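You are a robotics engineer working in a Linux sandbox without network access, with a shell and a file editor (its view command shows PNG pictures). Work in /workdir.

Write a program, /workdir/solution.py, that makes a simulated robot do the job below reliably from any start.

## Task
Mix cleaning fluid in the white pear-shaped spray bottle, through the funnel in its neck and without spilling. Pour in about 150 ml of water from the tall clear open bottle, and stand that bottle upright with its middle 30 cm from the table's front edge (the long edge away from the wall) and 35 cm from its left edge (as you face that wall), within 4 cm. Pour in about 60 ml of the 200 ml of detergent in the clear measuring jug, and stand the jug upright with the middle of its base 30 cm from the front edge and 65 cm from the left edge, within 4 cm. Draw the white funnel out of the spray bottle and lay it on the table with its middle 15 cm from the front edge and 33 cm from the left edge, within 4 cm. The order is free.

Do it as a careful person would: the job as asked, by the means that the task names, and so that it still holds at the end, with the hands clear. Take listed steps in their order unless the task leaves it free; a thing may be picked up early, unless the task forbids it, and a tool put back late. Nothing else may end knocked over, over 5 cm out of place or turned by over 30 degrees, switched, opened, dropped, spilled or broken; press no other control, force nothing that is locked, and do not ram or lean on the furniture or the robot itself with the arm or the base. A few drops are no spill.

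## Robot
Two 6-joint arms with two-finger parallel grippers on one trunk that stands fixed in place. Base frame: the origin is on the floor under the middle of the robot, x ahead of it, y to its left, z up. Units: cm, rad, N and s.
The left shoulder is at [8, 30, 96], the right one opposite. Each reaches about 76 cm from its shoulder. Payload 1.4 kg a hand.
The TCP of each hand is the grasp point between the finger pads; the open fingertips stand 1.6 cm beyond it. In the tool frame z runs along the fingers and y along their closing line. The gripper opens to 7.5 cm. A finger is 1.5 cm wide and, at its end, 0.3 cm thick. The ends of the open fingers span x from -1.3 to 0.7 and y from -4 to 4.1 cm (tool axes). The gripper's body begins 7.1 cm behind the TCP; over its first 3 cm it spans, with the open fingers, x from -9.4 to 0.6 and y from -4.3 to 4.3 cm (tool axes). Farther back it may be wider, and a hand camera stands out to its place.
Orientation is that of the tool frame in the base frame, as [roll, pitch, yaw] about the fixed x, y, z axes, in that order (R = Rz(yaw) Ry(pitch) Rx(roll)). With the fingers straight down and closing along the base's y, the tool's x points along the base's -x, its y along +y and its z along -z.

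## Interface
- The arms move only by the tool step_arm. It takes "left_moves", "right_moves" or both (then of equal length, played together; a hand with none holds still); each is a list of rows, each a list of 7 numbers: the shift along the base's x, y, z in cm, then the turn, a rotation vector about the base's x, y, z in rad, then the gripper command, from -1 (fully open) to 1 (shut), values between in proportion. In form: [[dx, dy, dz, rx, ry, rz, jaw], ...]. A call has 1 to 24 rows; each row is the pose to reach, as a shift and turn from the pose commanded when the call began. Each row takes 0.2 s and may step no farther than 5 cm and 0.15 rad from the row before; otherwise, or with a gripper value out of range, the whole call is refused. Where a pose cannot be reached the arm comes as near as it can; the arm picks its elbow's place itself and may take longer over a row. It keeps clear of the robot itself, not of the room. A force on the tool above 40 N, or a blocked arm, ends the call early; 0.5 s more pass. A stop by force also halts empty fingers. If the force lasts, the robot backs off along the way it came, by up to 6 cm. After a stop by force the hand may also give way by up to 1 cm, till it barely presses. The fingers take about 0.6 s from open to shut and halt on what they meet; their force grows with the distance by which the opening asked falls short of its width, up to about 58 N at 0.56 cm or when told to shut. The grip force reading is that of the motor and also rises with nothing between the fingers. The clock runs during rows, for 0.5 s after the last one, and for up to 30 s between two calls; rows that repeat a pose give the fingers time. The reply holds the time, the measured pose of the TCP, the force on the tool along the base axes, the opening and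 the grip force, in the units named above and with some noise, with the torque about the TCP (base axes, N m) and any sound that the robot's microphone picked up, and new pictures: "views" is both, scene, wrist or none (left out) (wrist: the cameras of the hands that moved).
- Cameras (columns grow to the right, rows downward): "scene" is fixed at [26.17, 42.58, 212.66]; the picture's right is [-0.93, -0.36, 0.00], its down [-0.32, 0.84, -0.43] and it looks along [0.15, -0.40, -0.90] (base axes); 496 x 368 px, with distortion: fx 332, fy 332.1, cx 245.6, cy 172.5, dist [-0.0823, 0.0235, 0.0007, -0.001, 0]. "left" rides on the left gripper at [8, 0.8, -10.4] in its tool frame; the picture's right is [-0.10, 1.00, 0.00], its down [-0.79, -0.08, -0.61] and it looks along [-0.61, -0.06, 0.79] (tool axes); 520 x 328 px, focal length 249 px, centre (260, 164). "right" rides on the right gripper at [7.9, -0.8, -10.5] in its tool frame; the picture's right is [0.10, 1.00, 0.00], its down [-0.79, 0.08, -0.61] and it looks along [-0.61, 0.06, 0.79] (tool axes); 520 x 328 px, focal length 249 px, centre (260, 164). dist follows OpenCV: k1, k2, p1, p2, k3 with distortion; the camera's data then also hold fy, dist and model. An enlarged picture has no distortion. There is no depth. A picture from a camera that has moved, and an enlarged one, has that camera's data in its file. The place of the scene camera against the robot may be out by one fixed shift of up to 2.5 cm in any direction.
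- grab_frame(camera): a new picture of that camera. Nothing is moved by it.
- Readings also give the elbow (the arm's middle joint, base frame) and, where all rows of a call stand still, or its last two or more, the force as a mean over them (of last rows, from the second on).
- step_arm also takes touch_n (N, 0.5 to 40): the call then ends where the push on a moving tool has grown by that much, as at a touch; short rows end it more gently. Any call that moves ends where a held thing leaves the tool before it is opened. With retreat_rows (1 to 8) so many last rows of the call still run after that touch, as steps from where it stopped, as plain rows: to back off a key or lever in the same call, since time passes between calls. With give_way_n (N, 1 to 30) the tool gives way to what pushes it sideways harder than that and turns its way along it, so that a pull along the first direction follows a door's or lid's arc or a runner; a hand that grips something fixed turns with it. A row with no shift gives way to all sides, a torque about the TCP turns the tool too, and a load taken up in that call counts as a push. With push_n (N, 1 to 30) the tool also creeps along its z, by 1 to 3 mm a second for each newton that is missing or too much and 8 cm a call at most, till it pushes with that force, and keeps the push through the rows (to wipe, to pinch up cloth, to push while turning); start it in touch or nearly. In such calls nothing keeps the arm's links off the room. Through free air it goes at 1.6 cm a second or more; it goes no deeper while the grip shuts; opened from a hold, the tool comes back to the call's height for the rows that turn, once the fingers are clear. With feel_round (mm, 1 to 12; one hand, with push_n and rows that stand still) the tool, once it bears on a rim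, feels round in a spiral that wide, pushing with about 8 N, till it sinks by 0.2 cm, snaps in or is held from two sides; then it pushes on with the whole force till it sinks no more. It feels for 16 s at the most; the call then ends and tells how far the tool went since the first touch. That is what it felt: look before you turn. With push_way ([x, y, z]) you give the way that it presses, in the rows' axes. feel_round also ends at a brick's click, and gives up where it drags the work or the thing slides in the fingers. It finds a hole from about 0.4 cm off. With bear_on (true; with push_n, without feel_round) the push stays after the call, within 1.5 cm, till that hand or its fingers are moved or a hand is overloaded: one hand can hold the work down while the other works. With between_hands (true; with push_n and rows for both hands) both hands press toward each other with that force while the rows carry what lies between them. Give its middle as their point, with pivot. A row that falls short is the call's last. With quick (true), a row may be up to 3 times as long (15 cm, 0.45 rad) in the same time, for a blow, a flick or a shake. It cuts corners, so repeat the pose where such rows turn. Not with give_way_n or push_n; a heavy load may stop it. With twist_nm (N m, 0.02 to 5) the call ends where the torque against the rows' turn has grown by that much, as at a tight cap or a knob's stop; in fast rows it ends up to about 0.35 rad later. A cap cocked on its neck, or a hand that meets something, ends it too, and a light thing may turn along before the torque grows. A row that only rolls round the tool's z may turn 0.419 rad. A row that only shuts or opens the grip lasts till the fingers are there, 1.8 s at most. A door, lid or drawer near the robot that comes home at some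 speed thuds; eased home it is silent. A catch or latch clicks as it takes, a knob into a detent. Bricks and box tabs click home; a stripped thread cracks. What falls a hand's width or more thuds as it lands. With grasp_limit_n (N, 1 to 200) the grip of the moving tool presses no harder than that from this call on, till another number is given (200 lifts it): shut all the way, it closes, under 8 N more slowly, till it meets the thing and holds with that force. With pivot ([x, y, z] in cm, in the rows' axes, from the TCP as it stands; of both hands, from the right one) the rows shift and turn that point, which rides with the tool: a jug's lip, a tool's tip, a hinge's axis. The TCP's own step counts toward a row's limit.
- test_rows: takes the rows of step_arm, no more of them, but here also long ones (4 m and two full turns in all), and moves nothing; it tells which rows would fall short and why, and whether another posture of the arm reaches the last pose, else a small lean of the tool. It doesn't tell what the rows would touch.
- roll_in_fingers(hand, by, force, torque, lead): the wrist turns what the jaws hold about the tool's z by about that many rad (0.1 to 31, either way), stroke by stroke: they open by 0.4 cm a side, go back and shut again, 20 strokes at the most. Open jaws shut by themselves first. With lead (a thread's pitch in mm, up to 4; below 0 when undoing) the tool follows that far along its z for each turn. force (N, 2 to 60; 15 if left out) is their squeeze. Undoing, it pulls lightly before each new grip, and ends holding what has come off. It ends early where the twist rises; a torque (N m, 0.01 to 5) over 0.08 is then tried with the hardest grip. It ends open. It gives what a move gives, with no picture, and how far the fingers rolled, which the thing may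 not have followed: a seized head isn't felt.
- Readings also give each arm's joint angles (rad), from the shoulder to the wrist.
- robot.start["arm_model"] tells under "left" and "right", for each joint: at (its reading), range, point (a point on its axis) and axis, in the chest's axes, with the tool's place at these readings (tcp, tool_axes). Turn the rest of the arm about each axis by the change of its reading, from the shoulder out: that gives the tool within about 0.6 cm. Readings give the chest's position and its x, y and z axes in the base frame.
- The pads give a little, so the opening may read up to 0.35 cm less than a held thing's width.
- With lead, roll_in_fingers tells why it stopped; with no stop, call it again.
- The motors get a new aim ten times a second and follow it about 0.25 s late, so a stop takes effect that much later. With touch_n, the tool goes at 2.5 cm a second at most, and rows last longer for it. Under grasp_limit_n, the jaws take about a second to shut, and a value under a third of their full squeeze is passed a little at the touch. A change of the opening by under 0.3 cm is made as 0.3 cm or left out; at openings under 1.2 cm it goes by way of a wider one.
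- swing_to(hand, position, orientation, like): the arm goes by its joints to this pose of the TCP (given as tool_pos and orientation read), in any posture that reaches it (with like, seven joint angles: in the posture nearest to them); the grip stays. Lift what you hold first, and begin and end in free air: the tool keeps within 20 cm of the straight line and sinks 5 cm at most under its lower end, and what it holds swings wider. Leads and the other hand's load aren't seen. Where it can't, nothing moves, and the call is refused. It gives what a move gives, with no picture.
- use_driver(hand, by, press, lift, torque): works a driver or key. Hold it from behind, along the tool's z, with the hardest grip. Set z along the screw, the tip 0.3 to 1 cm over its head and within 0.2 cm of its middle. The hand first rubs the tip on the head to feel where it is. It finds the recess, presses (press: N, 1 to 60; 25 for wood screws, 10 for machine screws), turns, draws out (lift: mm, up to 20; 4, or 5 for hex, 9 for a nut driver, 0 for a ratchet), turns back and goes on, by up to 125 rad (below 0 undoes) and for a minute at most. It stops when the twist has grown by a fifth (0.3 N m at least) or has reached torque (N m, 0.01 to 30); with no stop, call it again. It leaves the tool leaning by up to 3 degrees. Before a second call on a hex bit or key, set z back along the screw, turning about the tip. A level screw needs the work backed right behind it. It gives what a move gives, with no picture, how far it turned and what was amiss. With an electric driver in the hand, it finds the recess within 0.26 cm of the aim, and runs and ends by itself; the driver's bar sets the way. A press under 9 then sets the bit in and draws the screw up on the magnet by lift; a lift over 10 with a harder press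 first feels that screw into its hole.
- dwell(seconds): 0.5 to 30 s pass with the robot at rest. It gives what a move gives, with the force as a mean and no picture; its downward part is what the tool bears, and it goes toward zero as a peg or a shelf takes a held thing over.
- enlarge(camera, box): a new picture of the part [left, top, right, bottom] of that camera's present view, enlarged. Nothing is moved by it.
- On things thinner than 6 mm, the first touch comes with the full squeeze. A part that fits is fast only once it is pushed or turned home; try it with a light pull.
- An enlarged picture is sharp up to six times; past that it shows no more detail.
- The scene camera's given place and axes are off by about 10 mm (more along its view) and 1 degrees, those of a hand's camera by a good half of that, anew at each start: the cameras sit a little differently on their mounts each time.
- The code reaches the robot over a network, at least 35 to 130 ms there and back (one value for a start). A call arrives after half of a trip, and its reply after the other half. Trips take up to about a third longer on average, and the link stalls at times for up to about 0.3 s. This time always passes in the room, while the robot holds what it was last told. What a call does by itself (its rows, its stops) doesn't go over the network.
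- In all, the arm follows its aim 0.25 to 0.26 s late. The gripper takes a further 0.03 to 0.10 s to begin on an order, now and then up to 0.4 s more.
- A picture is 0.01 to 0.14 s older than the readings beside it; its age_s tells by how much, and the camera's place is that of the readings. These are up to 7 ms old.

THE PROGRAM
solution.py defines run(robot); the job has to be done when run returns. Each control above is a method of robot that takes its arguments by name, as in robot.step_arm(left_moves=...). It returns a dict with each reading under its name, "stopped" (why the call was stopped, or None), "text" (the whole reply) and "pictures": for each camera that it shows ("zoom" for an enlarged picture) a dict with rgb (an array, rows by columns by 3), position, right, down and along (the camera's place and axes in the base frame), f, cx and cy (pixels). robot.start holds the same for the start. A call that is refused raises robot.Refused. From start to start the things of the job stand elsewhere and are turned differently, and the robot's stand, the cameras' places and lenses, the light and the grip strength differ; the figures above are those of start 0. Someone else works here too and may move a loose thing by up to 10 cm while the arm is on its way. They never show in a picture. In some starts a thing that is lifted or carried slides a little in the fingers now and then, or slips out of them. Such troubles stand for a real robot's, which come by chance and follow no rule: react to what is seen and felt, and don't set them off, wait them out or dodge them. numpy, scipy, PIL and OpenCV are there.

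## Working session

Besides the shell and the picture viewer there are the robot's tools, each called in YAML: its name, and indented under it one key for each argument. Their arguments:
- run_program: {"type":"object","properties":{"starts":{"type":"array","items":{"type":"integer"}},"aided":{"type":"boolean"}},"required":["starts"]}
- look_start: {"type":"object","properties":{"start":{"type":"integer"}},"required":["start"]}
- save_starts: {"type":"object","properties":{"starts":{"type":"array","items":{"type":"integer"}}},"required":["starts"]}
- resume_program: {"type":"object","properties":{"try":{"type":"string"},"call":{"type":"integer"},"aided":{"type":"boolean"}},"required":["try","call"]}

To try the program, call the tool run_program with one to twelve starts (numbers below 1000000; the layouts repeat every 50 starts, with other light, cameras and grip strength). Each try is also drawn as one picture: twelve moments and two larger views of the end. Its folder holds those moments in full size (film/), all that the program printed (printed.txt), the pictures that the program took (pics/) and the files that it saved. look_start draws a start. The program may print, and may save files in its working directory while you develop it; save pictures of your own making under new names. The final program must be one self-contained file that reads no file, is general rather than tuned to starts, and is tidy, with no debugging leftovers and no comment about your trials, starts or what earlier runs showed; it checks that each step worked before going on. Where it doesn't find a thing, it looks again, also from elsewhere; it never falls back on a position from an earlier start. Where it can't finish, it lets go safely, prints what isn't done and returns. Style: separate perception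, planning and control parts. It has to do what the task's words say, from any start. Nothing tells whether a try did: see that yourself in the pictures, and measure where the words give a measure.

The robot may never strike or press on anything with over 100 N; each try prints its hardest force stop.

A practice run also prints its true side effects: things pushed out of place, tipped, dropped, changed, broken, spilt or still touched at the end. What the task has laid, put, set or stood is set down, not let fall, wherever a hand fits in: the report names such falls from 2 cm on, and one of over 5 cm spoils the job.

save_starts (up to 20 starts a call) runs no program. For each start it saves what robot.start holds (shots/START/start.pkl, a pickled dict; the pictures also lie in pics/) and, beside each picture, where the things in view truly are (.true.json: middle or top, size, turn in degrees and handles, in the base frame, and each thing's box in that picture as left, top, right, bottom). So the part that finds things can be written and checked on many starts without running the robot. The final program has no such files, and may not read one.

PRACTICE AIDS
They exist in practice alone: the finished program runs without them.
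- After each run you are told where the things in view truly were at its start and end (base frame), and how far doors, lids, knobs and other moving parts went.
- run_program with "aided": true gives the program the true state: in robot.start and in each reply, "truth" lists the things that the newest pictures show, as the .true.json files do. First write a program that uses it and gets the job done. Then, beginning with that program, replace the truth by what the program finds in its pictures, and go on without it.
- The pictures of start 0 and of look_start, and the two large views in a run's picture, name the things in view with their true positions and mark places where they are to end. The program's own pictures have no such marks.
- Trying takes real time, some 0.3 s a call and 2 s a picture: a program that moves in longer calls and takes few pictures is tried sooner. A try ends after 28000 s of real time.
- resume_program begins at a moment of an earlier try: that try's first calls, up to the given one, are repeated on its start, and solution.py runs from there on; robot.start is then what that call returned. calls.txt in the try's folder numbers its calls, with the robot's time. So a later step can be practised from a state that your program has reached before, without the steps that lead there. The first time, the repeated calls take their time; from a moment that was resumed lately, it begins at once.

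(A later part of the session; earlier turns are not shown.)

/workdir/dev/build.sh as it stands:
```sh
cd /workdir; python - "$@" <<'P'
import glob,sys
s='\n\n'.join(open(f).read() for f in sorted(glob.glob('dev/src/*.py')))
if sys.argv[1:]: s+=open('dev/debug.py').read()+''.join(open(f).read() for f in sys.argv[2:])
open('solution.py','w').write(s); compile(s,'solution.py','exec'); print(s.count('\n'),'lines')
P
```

```bash
cd /workdir; cat dev/src/6* dev/src/7* dev/src/8*
```

```text
# ----------------------------------------------------------------------------------------------
# Control: one arm
# ----------------------------------------------------------------------------------------------


class Arm:
    """One arm. Its joints are soft, so every command leads its goal by what the load will pull it down."""

    ROW_SHIFT, ROW_TURN, ROW_WEIGHT = 3.2, 0.11, 0.9    # the most that one row changes at full pace
    ROWS = 24
    MOST_TRIM = np.array([2.0] * 3 + [0.05] * 3)

    def __init__(self, robot, side):
        self.robot, self.side = robot, side
        self.camera = HandCamera(robot, side)
        self.bias = np.zeros(6)                 # shift and turn of the hand, from its reading to its place
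        self.sighted_at = None                  # the reading at which the bias was last found
        self.held = self.grip = None            # the thing in the fingers, and how it was taken
        self.hold = None                        # the tool's pose in that thing's frame
        self.load = np.zeros(4)                 # centre of gravity in the tool's frame, and weight
        self.trim = np.zeros(6)                 # what is added to the commands against friction
        self.jaw = -1.0
        self._note(robot.start)
        self.goal = self.sent = self.reading    # what the arm should read, and what it was told for that

    def _note(self, reply):
        self.reading = reading_pose(reply, self.side)
        self.opening = reply[self.side + "_gripper_width"]

    def to_place(self, readings):
        return nudge(self.bias, readings[..., :3, 3]) @ readings

    def to_reading(self, poses):
        return nudge(-self.bias, poses[..., :3, 3]) @ poses

    @property
    def pose(self):
        """Where the tool is."""
        return self.to_place(self.reading)

    @property
    def aim(self):
        """Where the tool is meant to be."""
        return self.to_place(self.goal)

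    @property
    def eye(self):
        """Where the hand's camera is."""
        return self.pose @ self.camera.mount

    @property
    def held_place(self):
        return self.pose @ inverse(self.hold)

    def balls(self, pose=None):
        pose = self.pose if pose is None else pose
        links = arm_balls(self.side, joints_for(self.side, self.to_reading(pose))[0]) + np.r_[self.bias[:3], 0]
        return np.r_[place_balls(pose, hand_balls(self.opening)), links]

    def _lead(self, readings, loads):
        joints, room = joints_for(self.side, readings)
        led = skeleton(self.side, joints - sag(self.side, joints, loads))[2]
        led = np.where((room > -0.05)[..., None, None], led, readings)
        return nudge(self.trim, led[..., :3, 3]) @ led

    def _send(self, commands, **options):
        rows = [[*map(float, difference(command, self.sent)), float(self.jaw)] for command in commands]
        try:
            reply = self.robot.step_arm(**{self.side + "_moves": rows}, **options)
        except self.robot.Refused as refusal:
            self.goal = self.reading
            raise Trouble(f"the {self.side} arm refused a move: {refusal}") from None
        self._note(reply)
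        self.sent = commands[-1]
        if reply.get("stopped") or "out of reach" in reply["text"]:
            self.wait(1.5)
            self.goal, self.trim = self.reading, np.zeros(6)
            self.sent = self._lead(self.reading, self.load)
            self._check_held()
            raise Trouble(f"the {self.side} arm stopped: {reply.get('stopped') or 'out of reach'}")
        self._check_held()

    def _check_held(self):
        if self.held and self.opening < self.grip.widths[0]:
            name, self.held, self.load = self.held.name, None, np.zeros(4)
            raise Trouble(f"the {name} slipped out of the {self.side} hand")

    def move(self, poses, pace=1.0, loads=None, trimmed=False):
        """Goes straight through these poses, easing in and out, while the load changes to those given."""
        self.trim = self.trim * trimmed
        knots = np.concatenate([[self.goal], self.to_reading(np.reshape(poses, (-1, 4, 4)))])
        loads = np.r_[[self.load], np.broadcast_to(self.load if loads is None else loads, (len(knots) - 1, 4))]
        steps = np.array([difference(end, start) for start, end in zip(knots, knots[1:])])
        efforts = np.max([np.linalg.norm(steps[:, :3], axis=1) / self.ROW_SHIFT,
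                          np.linalg.norm(steps[:, 3:], axis=1) / self.ROW_TURN,
                          np.abs(np.diff(loads[:, 3])) / self.ROW_WEIGHT], 0)
        times = np.r_[0, np.cumsum(efforts / pace + 1e-3)]
        calls = int(np.ceil(times[-1] / (self.ROWS - 2)))
        count = min(int(np.ceil(times[-1] / calls)) + 2, self.ROWS)
        speeds = np.tile(np.minimum(np.minimum(np.arange(count), np.arange(count)[::-1]) + 1, 3), calls)
        moments = np.minimum(np.cumsum(speeds) / speeds.sum(), 1) * times[-1]
        for part in moments.reshape(calls, count):
            values = np.stack([np.interp(part, times, column) for column in np.c_[knots[:, :3, 3], loads].T], -1)
            goals = make_pose(values[:, :3], Slerp(times, Rotation.from_matrix(knots[:, :3, :3]))(part).as_rotvec())
            self.goal, self.load = goals[-1], values[-1, 3:]
            self._send(self._lead(goals, values[:, 3:]))

    def settle(self, within=0.25):
        """Makes up for what friction has left between the tool and its goal."""
        for _ in range(2):
            miss = difference(self.goal, self.reading)
            if np.linalg.norm(miss[:3]) + 5 * np.linalg.norm(miss[3:]) < within:
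                return
            if np.linalg.norm(miss[:3]) > 3.5:
                raise Trouble(f"something holds the {self.side} hand back")
            self.trim = np.clip(self.trim + miss, -self.MOST_TRIM, self.MOST_TRIM)
            self._send(between(self.sent, self._lead(self.goal, self.load)))

    def wait(self, seconds):
        self._note(self.robot.dwell(seconds=seconds))

    def set_opening(self, opening):
        """The fingers take this opening during the next move."""
        self.jaw = 1 - 2 * opening / FULL_OPENING

    def shut(self, thing, grip, place):
        self.set_opening(0)
        self._send([self.sent] * 3, grasp_limit_n=grip.force)
        if not grip.widths[0] < self.opening < grip.widths[1]:
            raise Trouble(f"the fingers missed the {thing.name}")
        self.held, self.grip, self.hold = thing, grip, inverse(place) @ self.pose

    def let_go(self, opening):
        self.held = None
        self.set_opening(opening)
        self._send([self.sent] * 2)

    def burden(self, volume=0.0, tilt=0.0):
        """The load that the held thing makes."""
        return place_balls(inverse(self.hold), self.held.load(volume, tilt)[None])[0]

    def present_grip(self):
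        """The grip, put right for how the thing lies in the fingers now."""
        return self.grip._replace(way=self.hold @ inverse(self.grip.way[-1]) @ self.grip.way)
# ----------------------------------------------------------------------------------------------
# Control: taking, leaving and pouring
# ----------------------------------------------------------------------------------------------


class Hands:
    """What the two arms do among the things on the table."""

    def __init__(self, robot):
        self.arms = [Arm(robot, side) for side in SIDES]
        self.world = World(robot, self.arms)

    def other(self, arm):
        return self.arms[arm is self.arms[0]]

    def get_ready(self):
        """Brings the hands out of the scene camera's view and finds where their cameras sit."""
        for arm in self.arms:
            start = arm.aim[:3, 3]
            arm.move([tool_pose(start + 3 * UP, bearing(start - shoulder_of(arm.side)), 60 * DEG), rest_pose(arm.side)])
            for swivel in (-15, 15, 0):
                if arm.camera.calibrate():
                    break
                arm.move(rest_pose(arm.side) @ turn(x=swivel * DEG))
            else:
                raise Trouble(f"the {arm.side} camera does not see its fingers")

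    def travel(self, arm, goal):
        space = Space(self.world, arm, arm.opening, arm.held, arm.hold)
        arm.move(space.route(arm.aim, goal), 0.6 if arm.held else 1.0)

    def park(self, arm):
        rest = arm.to_place(rest_pose(arm.side))
        if moved(arm.aim, rest) > 1:
            self.travel(arm, rest)

    def locate(self, thing):
        """Makes sure where a thing is: where it was, else anywhere on the table, else as seen from a hand."""
        world = self.world
        if thing in world.places and world.refresh(thing):
            return
        for arm in self.arms:
            self.park(arm)
        if thing in world.places and world.refresh(thing) or not world.survey([thing]):
            return
        for arm in self.arms:
            arm.set_opening(FULL_OPENING)
            self.travel(arm, lookout_pose(arm.side, world.table))
            found = world.search(arm, thing)
            self.park(arm)
            if found:
                return
        raise Trouble(f"the {thing.name} was not found")

    def take(self, thing, choice, stand=None):
        """Takes the thing as chosen and returns where it was. If it sits in a stand, the two are seen as one."""
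        world, arm, grip, stand = self.world, choice.arm, choice.grip, stand or thing
        seat = inverse(world.places[stand]) @ choice.place
        self.park(self.other(arm))
        arm.set_opening(grip.opening)
        self.travel(arm, choice.place @ grip.way[0])
        world.sight(arm, stand)
        trail = [arm.goal]
        try:
            for look in range(3):
                arm.move(world.places[stand] @ seat @ grip.way[1], 0.7, trimmed=look > 0)
                arm.settle()
                if world.sight(arm, stand) < 0.4:
                    break
            place = world.places[stand] @ seat
            trail.insert(0, arm.goal)
            arm.move(place @ grip.way[1:], 0.4, trimmed=True)
            arm.settle()
            world.check_still()
            arm.shut(thing, grip, place)
        except Trouble:
            arm.let_go(grip.opening)
            arm.move(arm.to_place(np.array(trail)), 0.4)
            raise
        del world.places[stand]
        return place

    def check_hold(self, arm):
        """Looks whether the held thing has slid. Where it shows too faintly, it is taken to lie as before."""
        with suppress(Trouble):
            self.world.sight_held(arm)

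    def lift(self, arm, volume=0.0):
        arm.move(shift(z=np.array([0.3, LIFT])) @ arm.aim, 0.6, arm.burden(volume))
        arm.settle(0.8)
        self.check_hold(arm)

    def leave(self, arm, place):
        """Sets the held thing down at this place and draws the fingers back from it."""
        self.travel(arm, shift(z=LIFT) @ place @ arm.hold)
        self.check_hold(arm)
        self.world.check_still()
        arm.move(shift(z=1.5) @ place @ arm.hold, 0.4)
        arm.settle(0.5)
        arm.move(shift(z=np.array([-0.4, -0.3])) @ place @ arm.hold, 0.3, [arm.load, arm.load * [1, 1, 1, 0]], True)
        away = place @ arm.present_grip().way[1]
        self.world.places[arm.held] = place
        arm.let_go(arm.grip.opening)
        arm.move(away, 0.4)

    def put(self, arm, goal):
        self.check_hold(arm)
        place, cost = plan_put(self.world, arm, arm.held, arm.present_grip(), goal)
        if not cost < 2 * TOO_RISKY:
            raise Trouble(f"there is no room to put the {arm.held.name} down")
        self.leave(arm, place)


class Pour:
    """Tips the vessel in one hand over the funnel, a part of the dose at a time, while the other hand watches."""

    FLOW_TIME = 6.0

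    def __init__(self, hands, arm, dose):
        self.hands, self.world, self.dose = hands, hands.world, dose
        self.arm, self.watcher, self.vessel = arm, hands.other(arm), arm.held
        self.stance = None
        self.tilt = 0.0

    def run(self):
        hands, world, arm, dose = self.hands, self.world, self.arm, self.dose
        hands.park(self.watcher)
        world.check_still()
        self.stance, cost = plan_pour(world, arm, self.vessel, arm.present_grip(), dose.kept)
        if not cost < 2 * TOO_RISKY:
            raise Trouble(f"there is no room to pour from the {self.vessel.name}")
        hands.travel(arm, self._hand_at(0.0))
        hands.travel(self.watcher, plan_watch(world, self.watcher, arm, self.stance, dose.volume, dose.kept))
        hands.check_hold(arm)
        bias = arm.bias
        self._tip(WATCH_TILT, 0.6)
        self._look(again=False)
        dose.note_level(self._measure(dose.volume, 0.3 * dose.amount))
        for _ in range(9):
            if dose.done:
                break
            tilt = self._trickle()
            self._look(again=True)
            dose.note_pour(tilt, self._measure(dose.left_at(tilt), 0.25 * dose.amount))
        self._tip(0.0, 0.6)
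        arm.bias = (arm.bias + bias) / 2
        hands.park(self.watcher)
        if not dose.done:
            raise Trouble(f"too little runs out of the {self.vessel.name}")

    def _hand_at(self, tilts):
        return pour_poses(self.world.places[SPRAYER], self.vessel, self.stance, tilts) @ self.arm.hold

    def _tip(self, tilt, pace, trimmed=False):
        """Tips the vessel to this tilt, allowing for the weight that runs out."""
        tilts = np.linspace(self.tilt, tilt, 10)
        loads = [self.arm.burden(self.dose.left_at(max(each, self.tilt)), each) for each in tilts]
        self.arm.move(self._hand_at(tilts), pace, loads, trimmed)
        self.tilt = tilt

    def _look(self, again):
        self.world.sight(self.watcher, SPRAYER, enlarged=True)
        self.world.watch(self.watcher, self.arm, again)

    def _measure(self, expected, doubt):
        """The detergent shows to the watcher; water only to a camera that looks up at its surface from near by."""
        if self.vessel is JUG:
            return self.world.gauge(self.watcher, self.arm, expected, doubt)
        self._tip(0.0, 0.6)
        self.arm.move(gauge_pose(self._hand_at(0.0)), 0.5)
        self.arm.wait(1.0)
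        self.world.sight_held(self.arm, slide=0.02)
        return self.world.gauge(self.arm, self.arm, expected, doubt)

    def _trickle(self):
        """Lets the next part of the dose run out; returns the tilt at which it did."""
        if self.tilt < WATCH_TILT:
            self._tip(WATCH_TILT, 0.6)
            self._look(again=True)
        try:
            self._tip(self.dose.brink - 4 * DEG, 0.4)
            self.arm.settle()
            self._tip(self.dose.next_tilt, 0.12, trimmed=True)
            self.arm.wait(self.FLOW_TIME)
            return tilt_of(self.arm.held_place)
        finally:
            if self.arm.held:
                self.tilt = tilt_of(self.arm.aim @ inverse(self.arm.hold))
                self._tip(WATCH_TILT, 0.5, trimmed=True)
# ----------------------------------------------------------------------------------------------
# The job
# ----------------------------------------------------------------------------------------------

GOALS = {BOTTLE: (30, 35), JUG: (30, 65), FUNNEL: (15, 33)}     # from the table's front and left edges
NEAR_ENOUGH = 3.2
TRIES = 5


class Job:
    """The steps in their order, each tried again from what is seen until it has worked."""

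    def __init__(self, robot):
        self.hands = Hands(robot)
        self.world = self.hands.world
        self.doses = {BOTTLE: Dose(BOTTLE, "water", 150, 270), JUG: Dose(JUG, "detergent", 60, 200)}
        self.origins = {}       # where each thing was last taken from
        self.placed = set()     # the things that were seen at their goals

    def goal(self, thing):
        front, left = GOALS[thing]
        return apply(self.world.table, (front, -left, 0))

    def undone(self):
        return ([f"pouring the {dose.name}" for dose in self.doses.values() if not dose.done]
                + [f"putting the {thing.name} in its place" for thing in GOALS if thing not in self.placed])

    def due(self):
        """The things that there is something to do with now."""
        vessels = [vessel for vessel, dose in self.doses.items() if not dose.done or vessel not in self.placed]
        poured = all(dose.done for dose in self.doses.values())
        return vessels + [FUNNEL] * (poured and FUNNEL not in self.placed)

    def carry_out(self):
        self.hands.get_ready()
        for thing in self.world.survey([SPRAYER, JUG, BOTTLE]):
            self.hands.locate(thing)
        failures = dict.fromkeys(GOALS, 0)
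        while self.due():
            thing = min(self.due(), key=lambda each: failures[each] // 2)
            if failures[thing] >= TRIES:
                raise Trouble(f"the {thing.name} could not be dealt with")
            try:
                self.serve(thing)
            except Trouble as trouble:
                print(f"Trying again, as {trouble}.")
                failures[thing] += 1
                self.free_hands()
            if not self.due():
                self.free_hands()
                for each in GOALS:
                    self.check_place(each)

    def serve(self, thing):
        """Does what is left to do with one thing."""
        self.placed.discard(thing)
        arm = self.fetch_funnel() if thing is FUNNEL else self.fetch_vessel(thing)
        if thing in self.doses and not self.doses[thing].done:
            despite_moves(lambda: Pour(self.hands, arm, self.doses[thing]).run())
        despite_moves(lambda: self.hands.put(arm, self.goal(thing)))
        self.hands.park(arm)
        if not self.check_place(thing):
            raise Trouble(f"the {thing.name} is off its place")

    def check_place(self, thing):
        self.placed.discard(thing)
        self.hands.locate(thing)
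        middle = apply(self.world.places[thing], FUNNEL_MIDDLE if thing is FUNNEL else thing.middle)
        if np.linalg.norm((middle - self.goal(thing))[:2]) < NEAR_ENOUGH:
            self.placed.add(thing)
        return thing in self.placed

    def fetch_vessel(self, vessel):
        """Lifts the vessel with a grip fit for pouring, after turning it where that is needed; returns the arm."""
        hands, dose = self.hands, self.doses[vessel]
        for _ in range(4):
            hands.locate(vessel)
            choice = plan_vessel(self.world, vessel, None if dose.done else dose.kept, self.goal(vessel))
            self.origins[vessel] = hands.take(vessel, choice)[:3, 3]
            hands.lift(choice.arm, dose.volume)
            if choice.target is None:
                return choice.arm
            hands.leave(choice.arm, choice.target)
        raise Trouble(f"the {vessel.name} does not come round")

    def fetch_funnel(self):
        """Draws the funnel out of the spray bottle, or lifts it from the table; returns the arm."""
        hands, world = self.hands, self.world
        if SPRAYER not in world.places and world.refresh(SPRAYER, world.places[BARE_SPRAYER], [2]):
            del world.places[BARE_SPRAYER]
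        if SPRAYER in world.places:
            hands.locate(SPRAYER)
            choice = cheapest(draw_choices(world, self.goal(FUNNEL)), "draw the funnel")
            place = hands.take(FUNNEL, choice, SPRAYER)
            world.places[BARE_SPRAYER] = place @ shift(z=-FUNNEL_SEAT)
            choice.arm.move(draw_poses(place, choice.arm, choice.target) @ choice.arm.hold, 0.3, choice.arm.burden())
            choice.arm.settle(0.8)
        else:
            hands.locate(FUNNEL)
            choice = cheapest(pick_up_choices(world, self.goal(FUNNEL)), "pick the funnel up")
            self.origins[FUNNEL] = apply(hands.take(FUNNEL, choice), FUNNEL_MIDDLE)
            hands.lift(choice.arm)
        return choice.arm

    def free_hands(self):
        """Puts down what a hand holds, at its goal, where it came from or wherever there is room; parks the arms."""
        for arm in sorted(self.hands.arms, key=lambda each: each.held is not None):
            if arm.held:
                spares = apply(self.world.table, lattice([12, 22], np.arange(-15, -90, -15), [0]))
                for spot in [self.origins.get(arm.held, self.goal(arm.held)), self.goal(arm.held), *spares]:
                    if arm.held:
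                        with suppress(Trouble):
                            self.hands.put(arm, spot)
            with suppress(Trouble):
                self.hands.park(arm)


def despite_moves(step):
    """Does a step, and does it anew when a thing is found to have moved."""
    for _ in range(3):
        with suppress(Moved):
            return step()
    return step()


def run(robot):
    job = Job(robot)
    try:
        job.carry_out()
    except Trouble as trouble:
        print(f"Giving up, as {trouble}.")
        job.free_hands()
    for dose in job.doses.values():
        print(f"Poured about {dose.poured:.0f} ml of {dose.name}.")
    print("Not done: " + ", ".join(job.undone()) + "." if job.undone() else "All done.")
```

```bash
cd /workdir; cat dev/debug.py dev/show.py dev/ed.py dev/core.py
```

```text
# ---- dev hooks (appended by build.sh dev) ----
import pickle as _pk, time as _tm, traceback as _tb
np.set_printoptions(precision=2, suppress=True, linewidth=200)
_LOG, _NOW = [], {"t": 0, "truth": {}}
_out = open("debug.txt", "w")
def _say(*a): print("%5.1f" % _NOW["t"], *a, file=_out, flush=True)
def _p(T): return "%s az%d pitch%d" % (T[:3, 3].round(1), bearing(T[:3, 2]) / DEG, -np.arcsin(np.clip(T[2, 2],-1,1)) / DEG)
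def _d(d): return "%s %s" % (d[:3].round(1), (d[3:] / DEG).round(1))
def _n(t): return {SPRAYER: "S", BARE_SPRAYER: "B", JUG: "J", BOTTLE: "W", FUNNEL: "F"}[t]
def _keep(tag, picture, thing, pose, **k):
    _LOG.append(dict(tag=tag, t=_NOW["t"], rgb=picture.rgb.astype("u1"), f=picture.focal, c=picture.centre, hidden=np.packbits(picture.hidden, 1), thing=thing and thing.name, pose=pose, **k))
    return len(_LOG) - 1
def _hook(owner, name):
    def deco(f):
        old = owner[name] if isinstance(owner, dict) else getattr(owner, name)
        new = lambda *a, **k: f(old, *a, **k)
        owner.__setitem__(name, new) if isinstance(owner, dict) else setattr(owner, name, new)
    return deco
_last = {}
@_hook(globals(), "refine")
def _(old, picture, outline, pose_of, *a):
    r = old(picture, outline, pose_of, *a); _last.update(pic=picture, pose=pose_of(r[0]), q=r[1]); return r
@_hook(globals(), "fit")
def _(old, picture, outline, pose_of, *a):
    r = old(picture, outline, pose_of, *a); _last.update(pic=picture, pose=pose_of(r[0]), q=r[1], q0=r[1]); return r
@_hook(World, "_fit_from")
def _(old, self, arm, thing, *a):
    try: return old(self, arm, thing, *a)
    finally:
        _last["id"] = "#%d q%.2f/%.2f" % (_keep(arm.side, _last["pic"], thing, _last["pose"]), _last["q0"], _last["q"])
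        if _last["q0"] < SURE_FROM_HAND: _say("  failed fit", _last["id"])
@_hook(HandCamera, "calibrate")
def _(old, self):
    m = self.mount; r = old(self); _say("calibrate", self.side, "q%.2f" % _last["q"], _d(difference(self.mount, m))); return r
@_hook(globals(), "find_on_table")
def _(old, picture, camera, thing, spots):
    r = old(picture, camera, thing, spots); _last["sq"] = r[1]
    if (r[1] < SURE[thing] + 0.04 or thing is FUNNEL) and picture.rgb.shape[1] < 600: _say("  weak scene fit", _n(thing), r[0][:2, 3], "q%.2f #%d" % (r[1], _keep("scene", picture, thing, inverse(camera) @ r[0])))
    _last["scene"] = picture, inverse(camera) @ r[0]
    return r
@_hook(World, "refresh")
def _(old, self, thing, *a, **k):
    b = self.places.get(thing); r = old(self, thing, *a, **k)
    if r and (b is None or moved(b, self.places[thing]) > 0.5): _say("  scene:", _n(thing), "q%.2f" % _last["sq"], apply(self.places[thing], FUNNEL_MIDDLE if thing is FUNNEL else thing.middle)[:2] - self.table[:2, 3], "yaw %d" % (bearing(self.places[thing][:3, 0]) / DEG), "" if b is None else "MOVED " + _d(difference(self.places[thing], b)) + " #%d" % _keep("scene", _last["scene"][0], thing, _last["scene"][1]))
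    return r
@_hook(World, "survey")
def _(old, self, *a):
    r = old(self, *a); _pk.dump((self.clutter, self.table), open("clutter.pkl", "wb")); return r
@_hook(World, "sight")
def _(old, self, arm, thing, *a, **k):
    r = old(self, arm, thing, *a, **k); _say("sight", arm.side, _n(thing), _last["id"], "surprise %.2f bias" % r, _d(arm.bias)); return r
@_hook(World, "sight_held")
def _(old, self, arm, *a, **k):
    h = arm.hold; old(self, arm, *a, **k); tr = _NOW["truth"].get(arm.held.name, {})
    _say("held", _n(arm.held), _last["id"], _d(difference(arm.hold, h)), "tilt %.1f" % (tilt_of(arm.held_place) / DEG), "true", tr.get("tilt"))
    _LOG[-1].update(place=arm.held_place)
@_hook(World, "watch")
def _(old, self, watcher, arm, again):
    h, b = arm.hold, arm.bias; old(self, watcher, arm, again); tr = _NOW["truth"].get(arm.held.name, {})
    _say("watch", _n(arm.held), _last["id"], "hold " + _d(difference(arm.hold, h)) if again else "bias " + _d(arm.bias - b), "tilt %.1f" % (tilt_of(arm.held_place) / DEG), "true", tr.get("tilt"))
    _LOG[-1].update(place=arm.held_place, true=tr)
@_hook(globals(), "read_gauge")
def _(old, picture, vessel, view, up, expected, doubt):
    r = old(picture, vessel, view, up, expected, doubt)
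    _say("GAUGE", _n(vessel), "#%d" % (len(_LOG) - 1), "%.1f c%.2f expected %.0f" % (*r, expected))
    _LOG[-1].update(gauge=(view, up, expected, doubt), extra=[vessel.waterlines(vessel.filled(r[0], up)[-1] @ up, up)[0][::3]]); return r
@_hook(Dose, "note_pour")
def _(old, self, tilt, volume):
    aimed = self.next_tilt; old(self, tilt, volume); _say("DOSE aimed %.1f tilt %.1f true %s poured %.1f lag %.1f" % (aimed / DEG, tilt / DEG, _last.get("tt"), self.poured, self.lag / DEG))
@_hook(Arm, "wait")
def _(old, self, seconds):
    old(self, seconds)
    if seconds > 3 and self.held: _last["tt"] = _NOW["truth"].get(self.held.name, {}).get("tilt")
@_hook(Arm, "shut")
def _(old, self, thing, grip, place):
    try: old(self, thing, grip, place)
    finally: _say("shut", self.side, _n(thing), self.opening, _p(self.pose), "off", _d(difference(inverse(place) @ self.pose, grip.way[-1])))
@_hook(Arm, "let_go")
def _(old, self, *a):
    _say("let go", self.side, _p(self.pose), "miss", _d(difference(self.reading, self.goal)), "trim", _d(self.trim), _NOW["truth"].get(self.held and self.held.name, {}).get("foot_top_z")); r = self.reading
    old(self, *a); _say("   sprang", _d(difference(self.reading, r)))
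@_hook(Arm, "move")
def _(old, self, *a, **k):
    old(self, *a, **k); d = difference(self.reading, self.goal)
    if np.linalg.norm(d[:3]) > 1.7: _say("  move", self.side, _p(self.goal), "miss", _d(d), "load", self.load[3:])
@_hook(globals(), "cheapest")
def _(old, choices, what):
    r = old(choices, what); _say("plan", what, r.arm.side, "cost %.1f" % r.cost, _p(r.place @ r.grip.way[-1])); return r
@_hook(globals(), "plan_watch")
def _(old, world, watcher, arm, stance, *a):
    r = old(world, watcher, arm, stance, *a); _say("stance", wrap(stance) / DEG, "eye", (r @ watcher.camera.mount)[:3, 3].round()); return r
@_hook(Trouble, "__init__")
def _(old, self, *a): old(self, *a); _say("TROUBLE", *a)
class _Robot:
    def __init__(s, r): s.r = r; s.start = r.start; s.Refused = r.Refused
    def __getattr__(s, n):
        def call(**k):
            r = getattr(s.r, n)(**k); _NOW["t"] = r.get("t", _NOW["t"])
            if r.get("truth"): _NOW["truth"] = {t["name"]: t for t in r["truth"]}
            extra = [l for l in r["text"].split("\n") if not l.startswith(("left_", "right_", "chest", "t:", "left joints", "right joints")) and l.strip()]
            if extra and not r.get("pictures"): _say("  text:", extra)
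            return r
        return call
@_hook(globals(), "run")
def _(old, robot):
    try: old(_Robot(robot))
    except Exception: _say(_tb.format_exc()); print("CRASH", _tb.format_exc()[-300:])
    finally: _pk.dump(_LOG, open("fits.pkl", "wb"))
"""show.py RUN_GLOB ids... : overlays of logged fits -> dev/m.png ; env K scale, N columns, RAW=1 no overlay"""
import sys; sys.path.insert(0,'/workdir/dev')
from core import *
TH={t.name:t for t in(SPRAYER,BARE_SPRAYER,JUG,BOTTLE,FUNNEL)}
def fits(pat): return pickle.load(open(sorted(glob.glob('/workdir/runs/'+pat))[-1]+'/fits.pkl','rb'))
def pic_of(e):
    p=Picture(e['rgb'],e['f'],e['c']); p.hidden=np.unpackbits(e['hidden'],1)[:,:p.rgb.shape[1]].copy(); return p
if __name__=='__main__':
    L=fits(sys.argv[1]); ids=[int(i) for i in sys.argv[2:]] or range(len(L))
    sheet([draw(pic_of(L[i]),[] if os.environ.get('RAW') else [(TH[L[i]['thing']].side_view,L[i]['pose'])]+[(lambda e,x=x:(x,x),L[i]['pose']) for x in L[i].get('extra',[])],1,'#%d %s t%.0f'%(i,L[i]['tag'],L[i]['t'])) for i in ids],int(os.environ.get('N',3)),k=float(os.environ.get('K',1)))
def edit(p,*pairs):
    p='/workdir/dev/src/'+p if '/' not in p else p
    s=open(p).read()
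    for a,b in pairs:
        if isinstance(a,tuple):
            i=s.index(a[0]); j=s.index(a[1],i) if a[1] else len(s); s=s[:i]+b+s[j:]
        else:
            assert s.count(a)==1,(p,a,s.count(a)); s=s.replace(a,b)
    open(p,'w').write(s)
import glob,pickle,json,os
for _f in sorted(glob.glob('/workdir/dev/src/*.py')): exec(compile(open(_f).read(),_f,'exec'))
np.set_printoptions(precision=2,suppress=True,linewidth=200)
def P_(d): return Picture(d['rgb'],d['f'],(d['cx'],d['cy']))
def campose(d):
    T=np.eye(4); U,_,V=np.linalg.svd(np.c_[d['right'],d['down'],d['along']]); T[:3,:3]=U@V; T[:3,3]=d['position']; return T
def truth(s):
    t={}
    for c in ('left','right','scene'): t.update({x['name']:x for x in json.load(open(f'/workdir/shots/{s%50}/pics/000_{c}.true.json'))['things']})
    j=t['measuring jug']; a=j['yaw']*DEG
    return dict(W=shift(*t['water bottle']['centre'][:2],92),S=shift(*t['spray bottle']['centre'][:2],92)@turn(z=t['funnel']['yaw']*DEG+np.pi),
      J=shift(*j['centre'][:2],92)@turn(z=a+np.pi)@shift(1.35),T=np.array(t['brown table']['top']))
def draw(pic,items,k=1,text='',crop=None):
    im=pic.rgb[:,:,::-1]; im=(np.clip(im/np.percentile(im,99.7),0,1)**.7*255).astype('u1'); im[pic.hidden>0,0]//=2
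    im=cv2.resize(im,None,fx=k,fy=k,interpolation=cv2.INTER_CUBIC)
    for (o,T),c in zip(items,[(0,255,0),(0,0,255),(0,255,255),(255,0,255)]*9):
        px=pic.project(apply(T,o(inverse(T)[:3,3])[0]))
        for u in (px+.5)*k-.5:
            if np.abs(u).max()<9999: cv2.circle(im,tuple(int(x) for x in np.rint(u*8)),5,c,-1,cv2.LINE_AA,3)
    if crop:
        c=((px.min(0)+px.max(0))/2*k); im=cv2.getRectSubPix(im,crop,tuple(map(float,c)))
    cv2.putText(im,text,(3,13),0,.45,(0,255,255)); return im
def sheet(ims,n,out='/workdir/dev/m.png',k=1):
    H=max(i.shape[0] for i in ims); W=max(i.shape[1] for i in ims)
    ims=[cv2.copyMakeBorder(i,0,H-i.shape[0],0,W-i.shape[1],0) for i in ims]
    while len(ims)%n: ims.append(ims[0]*0)
    cv2.imwrite(out,cv2.resize(np.vstack([np.hstack(ims[i:i+n]) for i in range(0,len(ims),n)]),None,fx=k,fy=k,interpolation=cv2.INTER_AREA))
def logs(pat):
    for d in sorted(glob.glob('/workdir/runs/'+pat),key=lambda d:(d.split('/')[-1][:3],int(d.split('start')[1].split('_')[0]))):
        if os.path.exists(d+'/log.pkl'): yield int(d.split('start')[1].split('_')[0]),pickle.load(open(d+'/log.pkl','rb'))
def toolpose(r,h):
    T=np.eye(4); T[:3,:3]=Rotation.from_euler('xyz',r[h+'_orientation']).as_matrix(); T[:3,3]=r[h+'_tool_pos']; return T
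```

```bash
cd /workdir; bash dev/build.sh dev
```

```text
1946 lines
```

run_program:
  starts: [1,2,5,6]
  aided: true

```text
start 1: the program ran to its end; ended at 478 s after 555 calls; force stops 0; side effects: jug tipped; spilled 112 ml or g; jug was dropped, not set down; water bottle was dropped, not set down; something was spilt; picture: runs/015_start1/film.png
truly, at the start (base frame, cm): water bottle middle [53.9, 24.0, 103.4], turned 62.0 degrees; spray bottle middle [55.0, -1.5, 100.2], turned 12.0 degrees; brown table top [74.5, -15.0, 92.0], turned -90.0 degrees; measuring jug middle [56.3, -32.2, 99.2], turned 80.0 degrees; funnel middle [54.1, -1.7, 109.4], turned 12.0 degrees; spray head middle [65.3, -42.0, 93.5], turned to -0.0 degrees (shut 0.0, open 360.0)
truly, at the end (base frame, cm): spray bottle middle [55.0, -1.5, 100.2], turned 12.0 degrees; brown table top [74.5, -15.0, 92.0], turned -90.0 degrees; measuring jug middle [41.2, -44.7, 4.8], turned 139.0 degrees; funnel middle [54.1, -1.7, 109.4], turned 12.0 degrees; spray head middle [65.3, -42.0, 93.5], turned to -0.0 degrees (shut 0.0, open 360.0); spray head collar middle [68.1, -39.6, 93.8], turned 130.0 degrees; spray nozzle middle [67.7, -46.2, 93.0], turned to 90.0 degrees (shut 0.0, open 180.0)
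truly, parts that move: spray head turns from 0 (shut) to 360 (open) degrees: -0 at the start, -0 to -0 on the way, -0 at the end; spray nozzle turns from 0 (shut) to 180 (open) degrees: 90 at the start, 90 to 90 on the way, 90 at the end; dip tube turns from 0 (shut) to 60 (open) degrees: 0 at the start, 0 to 0 on the way, 0 at the end; spray head trigger turns from 0 (shut) to 20 (open) degrees: -0 at the start, -0 to -0 on the way, -0 at the end
Trying again, as the right hand does not see the water bottle.
Trying again, as the water bottle was not found.
Trying again, as there is no room to put the measuring jug down.
Trying again, as the measuring jug was not found.
Trying again, as the left hand does not see the water bottle.
Trying again, as the left hand does not see the water bottle.
Trying again, as the measuring jug was not found.
Trying again, as the measuring jug was not found.
Trying again, as the left hand does not see the water bottle.
Giving up, as the water bottle could not be dealt with.
Poured about 0 ml of water.
Poured about 58 ml of detergent.
Not done: pouring the water, putting the water bottle in its place, putting the measuring jug in its place, putting the funnel in its place.

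start 2: the program ran to its end; ended at 329 s after 269 calls; force stops 0; side effects: none; picture: runs/015_start2/film.png
truly, at the start (base frame, cm): water bottle middle [57.8, 16.1, 103.4], turned 61.0 degrees; spray bottle middle [59.6, -2.3, 100.2], turned -82.0 degrees; brown table top [74.5, -15.0, 92.0], turned -90.0 degrees; measuring jug middle [51.4, -32.3, 99.2], turned 171.0 degrees; funnel middle [59.5, -1.4, 109.4], turned -81.0 degrees; spray head middle [65.3, -42.0, 93.5], turned to -0.0 degrees (shut 0.0, open 360.0); spray nozzle middle [67.7, -46.2, 93.0], turned to 90.0 degrees (shut 0.0, open 180.0)
truly, at the end (base frame, cm): water bottle middle [63.3, 9.3, 103.4], turned 26.0 degrees; spray bottle middle [59.7, -2.5, 100.2], turned -77.0 degrees; brown table top [74.5, -15.0, 92.0], turned -90.0 degrees; measuring jug middle [63.6, -22.7, 99.2], turned -81.0 degrees; funnel middle [49.2, 10.8, 94.2], turned 47.0 degrees; spray head middle [65.3, -42.0, 93.5], turned to -0.0 degrees (shut 0.0, open 360.0); spray head collar middle [68.1, -39.6, 93.8], turned 130.0 degrees; spray nozzle middle [67.7, -46.2, 93.0], turned to 90.0 degrees (shut 0.0, open 180.0)
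truly, parts that move: spray head turns from 0 (shut) to 360 (open) degrees: -0 at the start, -0 to -0 on the way, -0 at the end; spray nozzle turns from 0 (shut) to 180 (open) degrees: 90 at the start, 90 to 90 on the way, 90 at the end; dip tube turns from 0 (shut) to 60 (open) degrees: -0 at the start, -0.4 to -0 on the way, -0.4 at the end; spray head trigger turns from 0 (shut) to 20 (open) degrees: -0 at the start, -0 to -0 on the way, -0 at the end; dip tube turns from 0 (shut) to 60 (open) degrees: -0 at the start, -0 to -0 on the way, -0 at the end; dip tube turns from 0 (shut) to 60 (open) degrees: 0 at the start, 0 to 0 on the way, 0 at the end; dip tube turns from 0 (shut) to 60 (open) degrees: -0 at the start, -0 to -0 on the way, -0 at the end; dip tube turns from 0 (shut) to 60 (open) degrees: -0.6 at the start, -0.6 to -0.6 on the way, -0.6 at the end
Poured about 153 ml of water.
Poured about 64 ml of detergent.
All done.

start 5: the program ran to its end; ended at 542 s after 415 calls; force stops 0; side effects: none; picture: runs/015_start5/film.png
truly, at the start (base frame, cm): water bottle middle [47.1, 12.0, 103.4], turned 110.0 degrees; spray bottle middle [45.5, -2.4, 100.2], turned -10.0 degrees; brown table top [69.5, -15.0, 92.0], turned -90.0 degrees; measuring jug middle [51.9, -22.2, 99.2], turned 8.0 degrees; funnel middle [44.6, -2.2, 109.4], turned -10.0 degrees; spray head middle [60.3, -42.0, 93.5], turned to -0.0 degrees (shut 0.0, open 360.0); spray head collar middle [63.1, -39.6, 93.8], turned 130.0 degrees; spray head trigger middle [64.6, -43.3, 93.4], turned to -0.0 degrees (shut 0.0, open 20.0)
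truly, at the end (base frame, cm): water bottle middle [60.1, 9.4, 103.4], turned 120.0 degrees; spray bottle middle [45.5, -2.4, 100.2], turned -10.0 degrees; brown table top [69.5, -15.0, 92.0], turned -90.0 degrees; measuring jug middle [59.7, -21.3, 99.2], turned -81.0 degrees; funnel middle [44.6, -2.2, 109.4], turned -10.0 degrees; spray head middle [60.3, -42.0, 93.5], turned to -0.0 degrees (shut 0.0, open 360.0); spray head collar middle [63.1, -39.6, 93.8], turned 130.0 degrees; spray nozzle middle [62.7, -46.2, 93.0], turned to 90.0 degrees (shut 0.0, open 180.0); spray head trigger middle [64.6, -43.3, 93.4], turned to -0.0 degrees (shut 0.0, open 20.0)
truly, parts that move: spray head turns from 0 (shut) to 360 (open) degrees: -0 at the start, -0 to -0 on the way, -0 at the end; spray head trigger turns from 0 (shut) to 20 (open) degrees: -0 at the start, -0 to -0 on the way, -0 at the end; spray nozzle turns from 0 (shut) to 180 (open) degrees: 90 at the start, 90 to 90 on the way, 90 at the end; dip tube turns from 0 (shut) to 60 (open) degrees: -0 at the start, -0 to -0 on the way, -0 at the end; dip tube turns from 0 (shut) to 60 (open) degrees: -0.3 at the start, -0.3 to -0.3 on the way, -0.3 at the end
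Trying again, as the level in the water bottle does not show.
Trying again, as the right arm stopped: out of reach.
Trying again, as the right arm stopped: out of reach.
Trying again, as the right arm stopped: out of reach.
Trying again, as the right arm stopped: out of reach.
Trying again, as the right arm stopped: out of reach.
Giving up, as the funnel could not be dealt with.
Poured about 152 ml of water.
Poured about 61 ml of detergent.
Not done: putting the funnel in its place.

start 6: the program ran to its end; ended at 396 s after 336 calls; force stops 0; side effects: none; picture: runs/015_start6/film.png
truly, at the start (base frame, cm): water bottle middle [54.6, 15.3, 103.4], turned -40.0 degrees; spray bottle middle [57.2, -12.5, 100.2], turned 179.0 degrees; brown table top [74.5, -25.0, 92.0], turned -90.0 degrees; measuring jug middle [48.8, -30.8, 99.2], turned -48.0 degrees; funnel middle [58.1, -12.5, 109.4], turned 180.0 degrees; spray head middle [65.3, -52.0, 93.5], turned to -0.0 degrees (shut 0.0, open 360.0)
truly, at the end (base frame, cm): water bottle middle [64.0, -0.1, 103.4], turned -77.0 degrees; spray bottle middle [57.4, -12.7, 100.2], turned 177.0 degrees; brown table top [74.5, -25.0, 92.0], turned -90.0 degrees; measuring jug middle [63.7, -32.1, 99.2], turned -90.0 degrees; funnel middle [50.5, 1.5, 94.2], turned -114.0 degrees; spray head middle [65.3, -52.0, 93.5], turned to -0.0 degrees (shut 0.0, open 360.0); spray head collar middle [68.1, -49.6, 93.8], turned 130.0 degrees
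truly, parts that move: spray head turns from 0 (shut) to 360 (open) degrees: -0 at the start, -0 to -0 on the way, -0 at the end; spray head trigger turns from 0 (shut) to 20 (open) degrees: -0 at the start, -0 to -0 on the way, -0 at the end; dip tube turns from 0 (shut) to 60 (open) degrees: -0 at the start, -0 to -0 on the way, -0 at the end
Trying again, as the level in the water bottle does not show.
Poured about 146 ml of water.
Poured about 65 ml of detergent.
All done.
```

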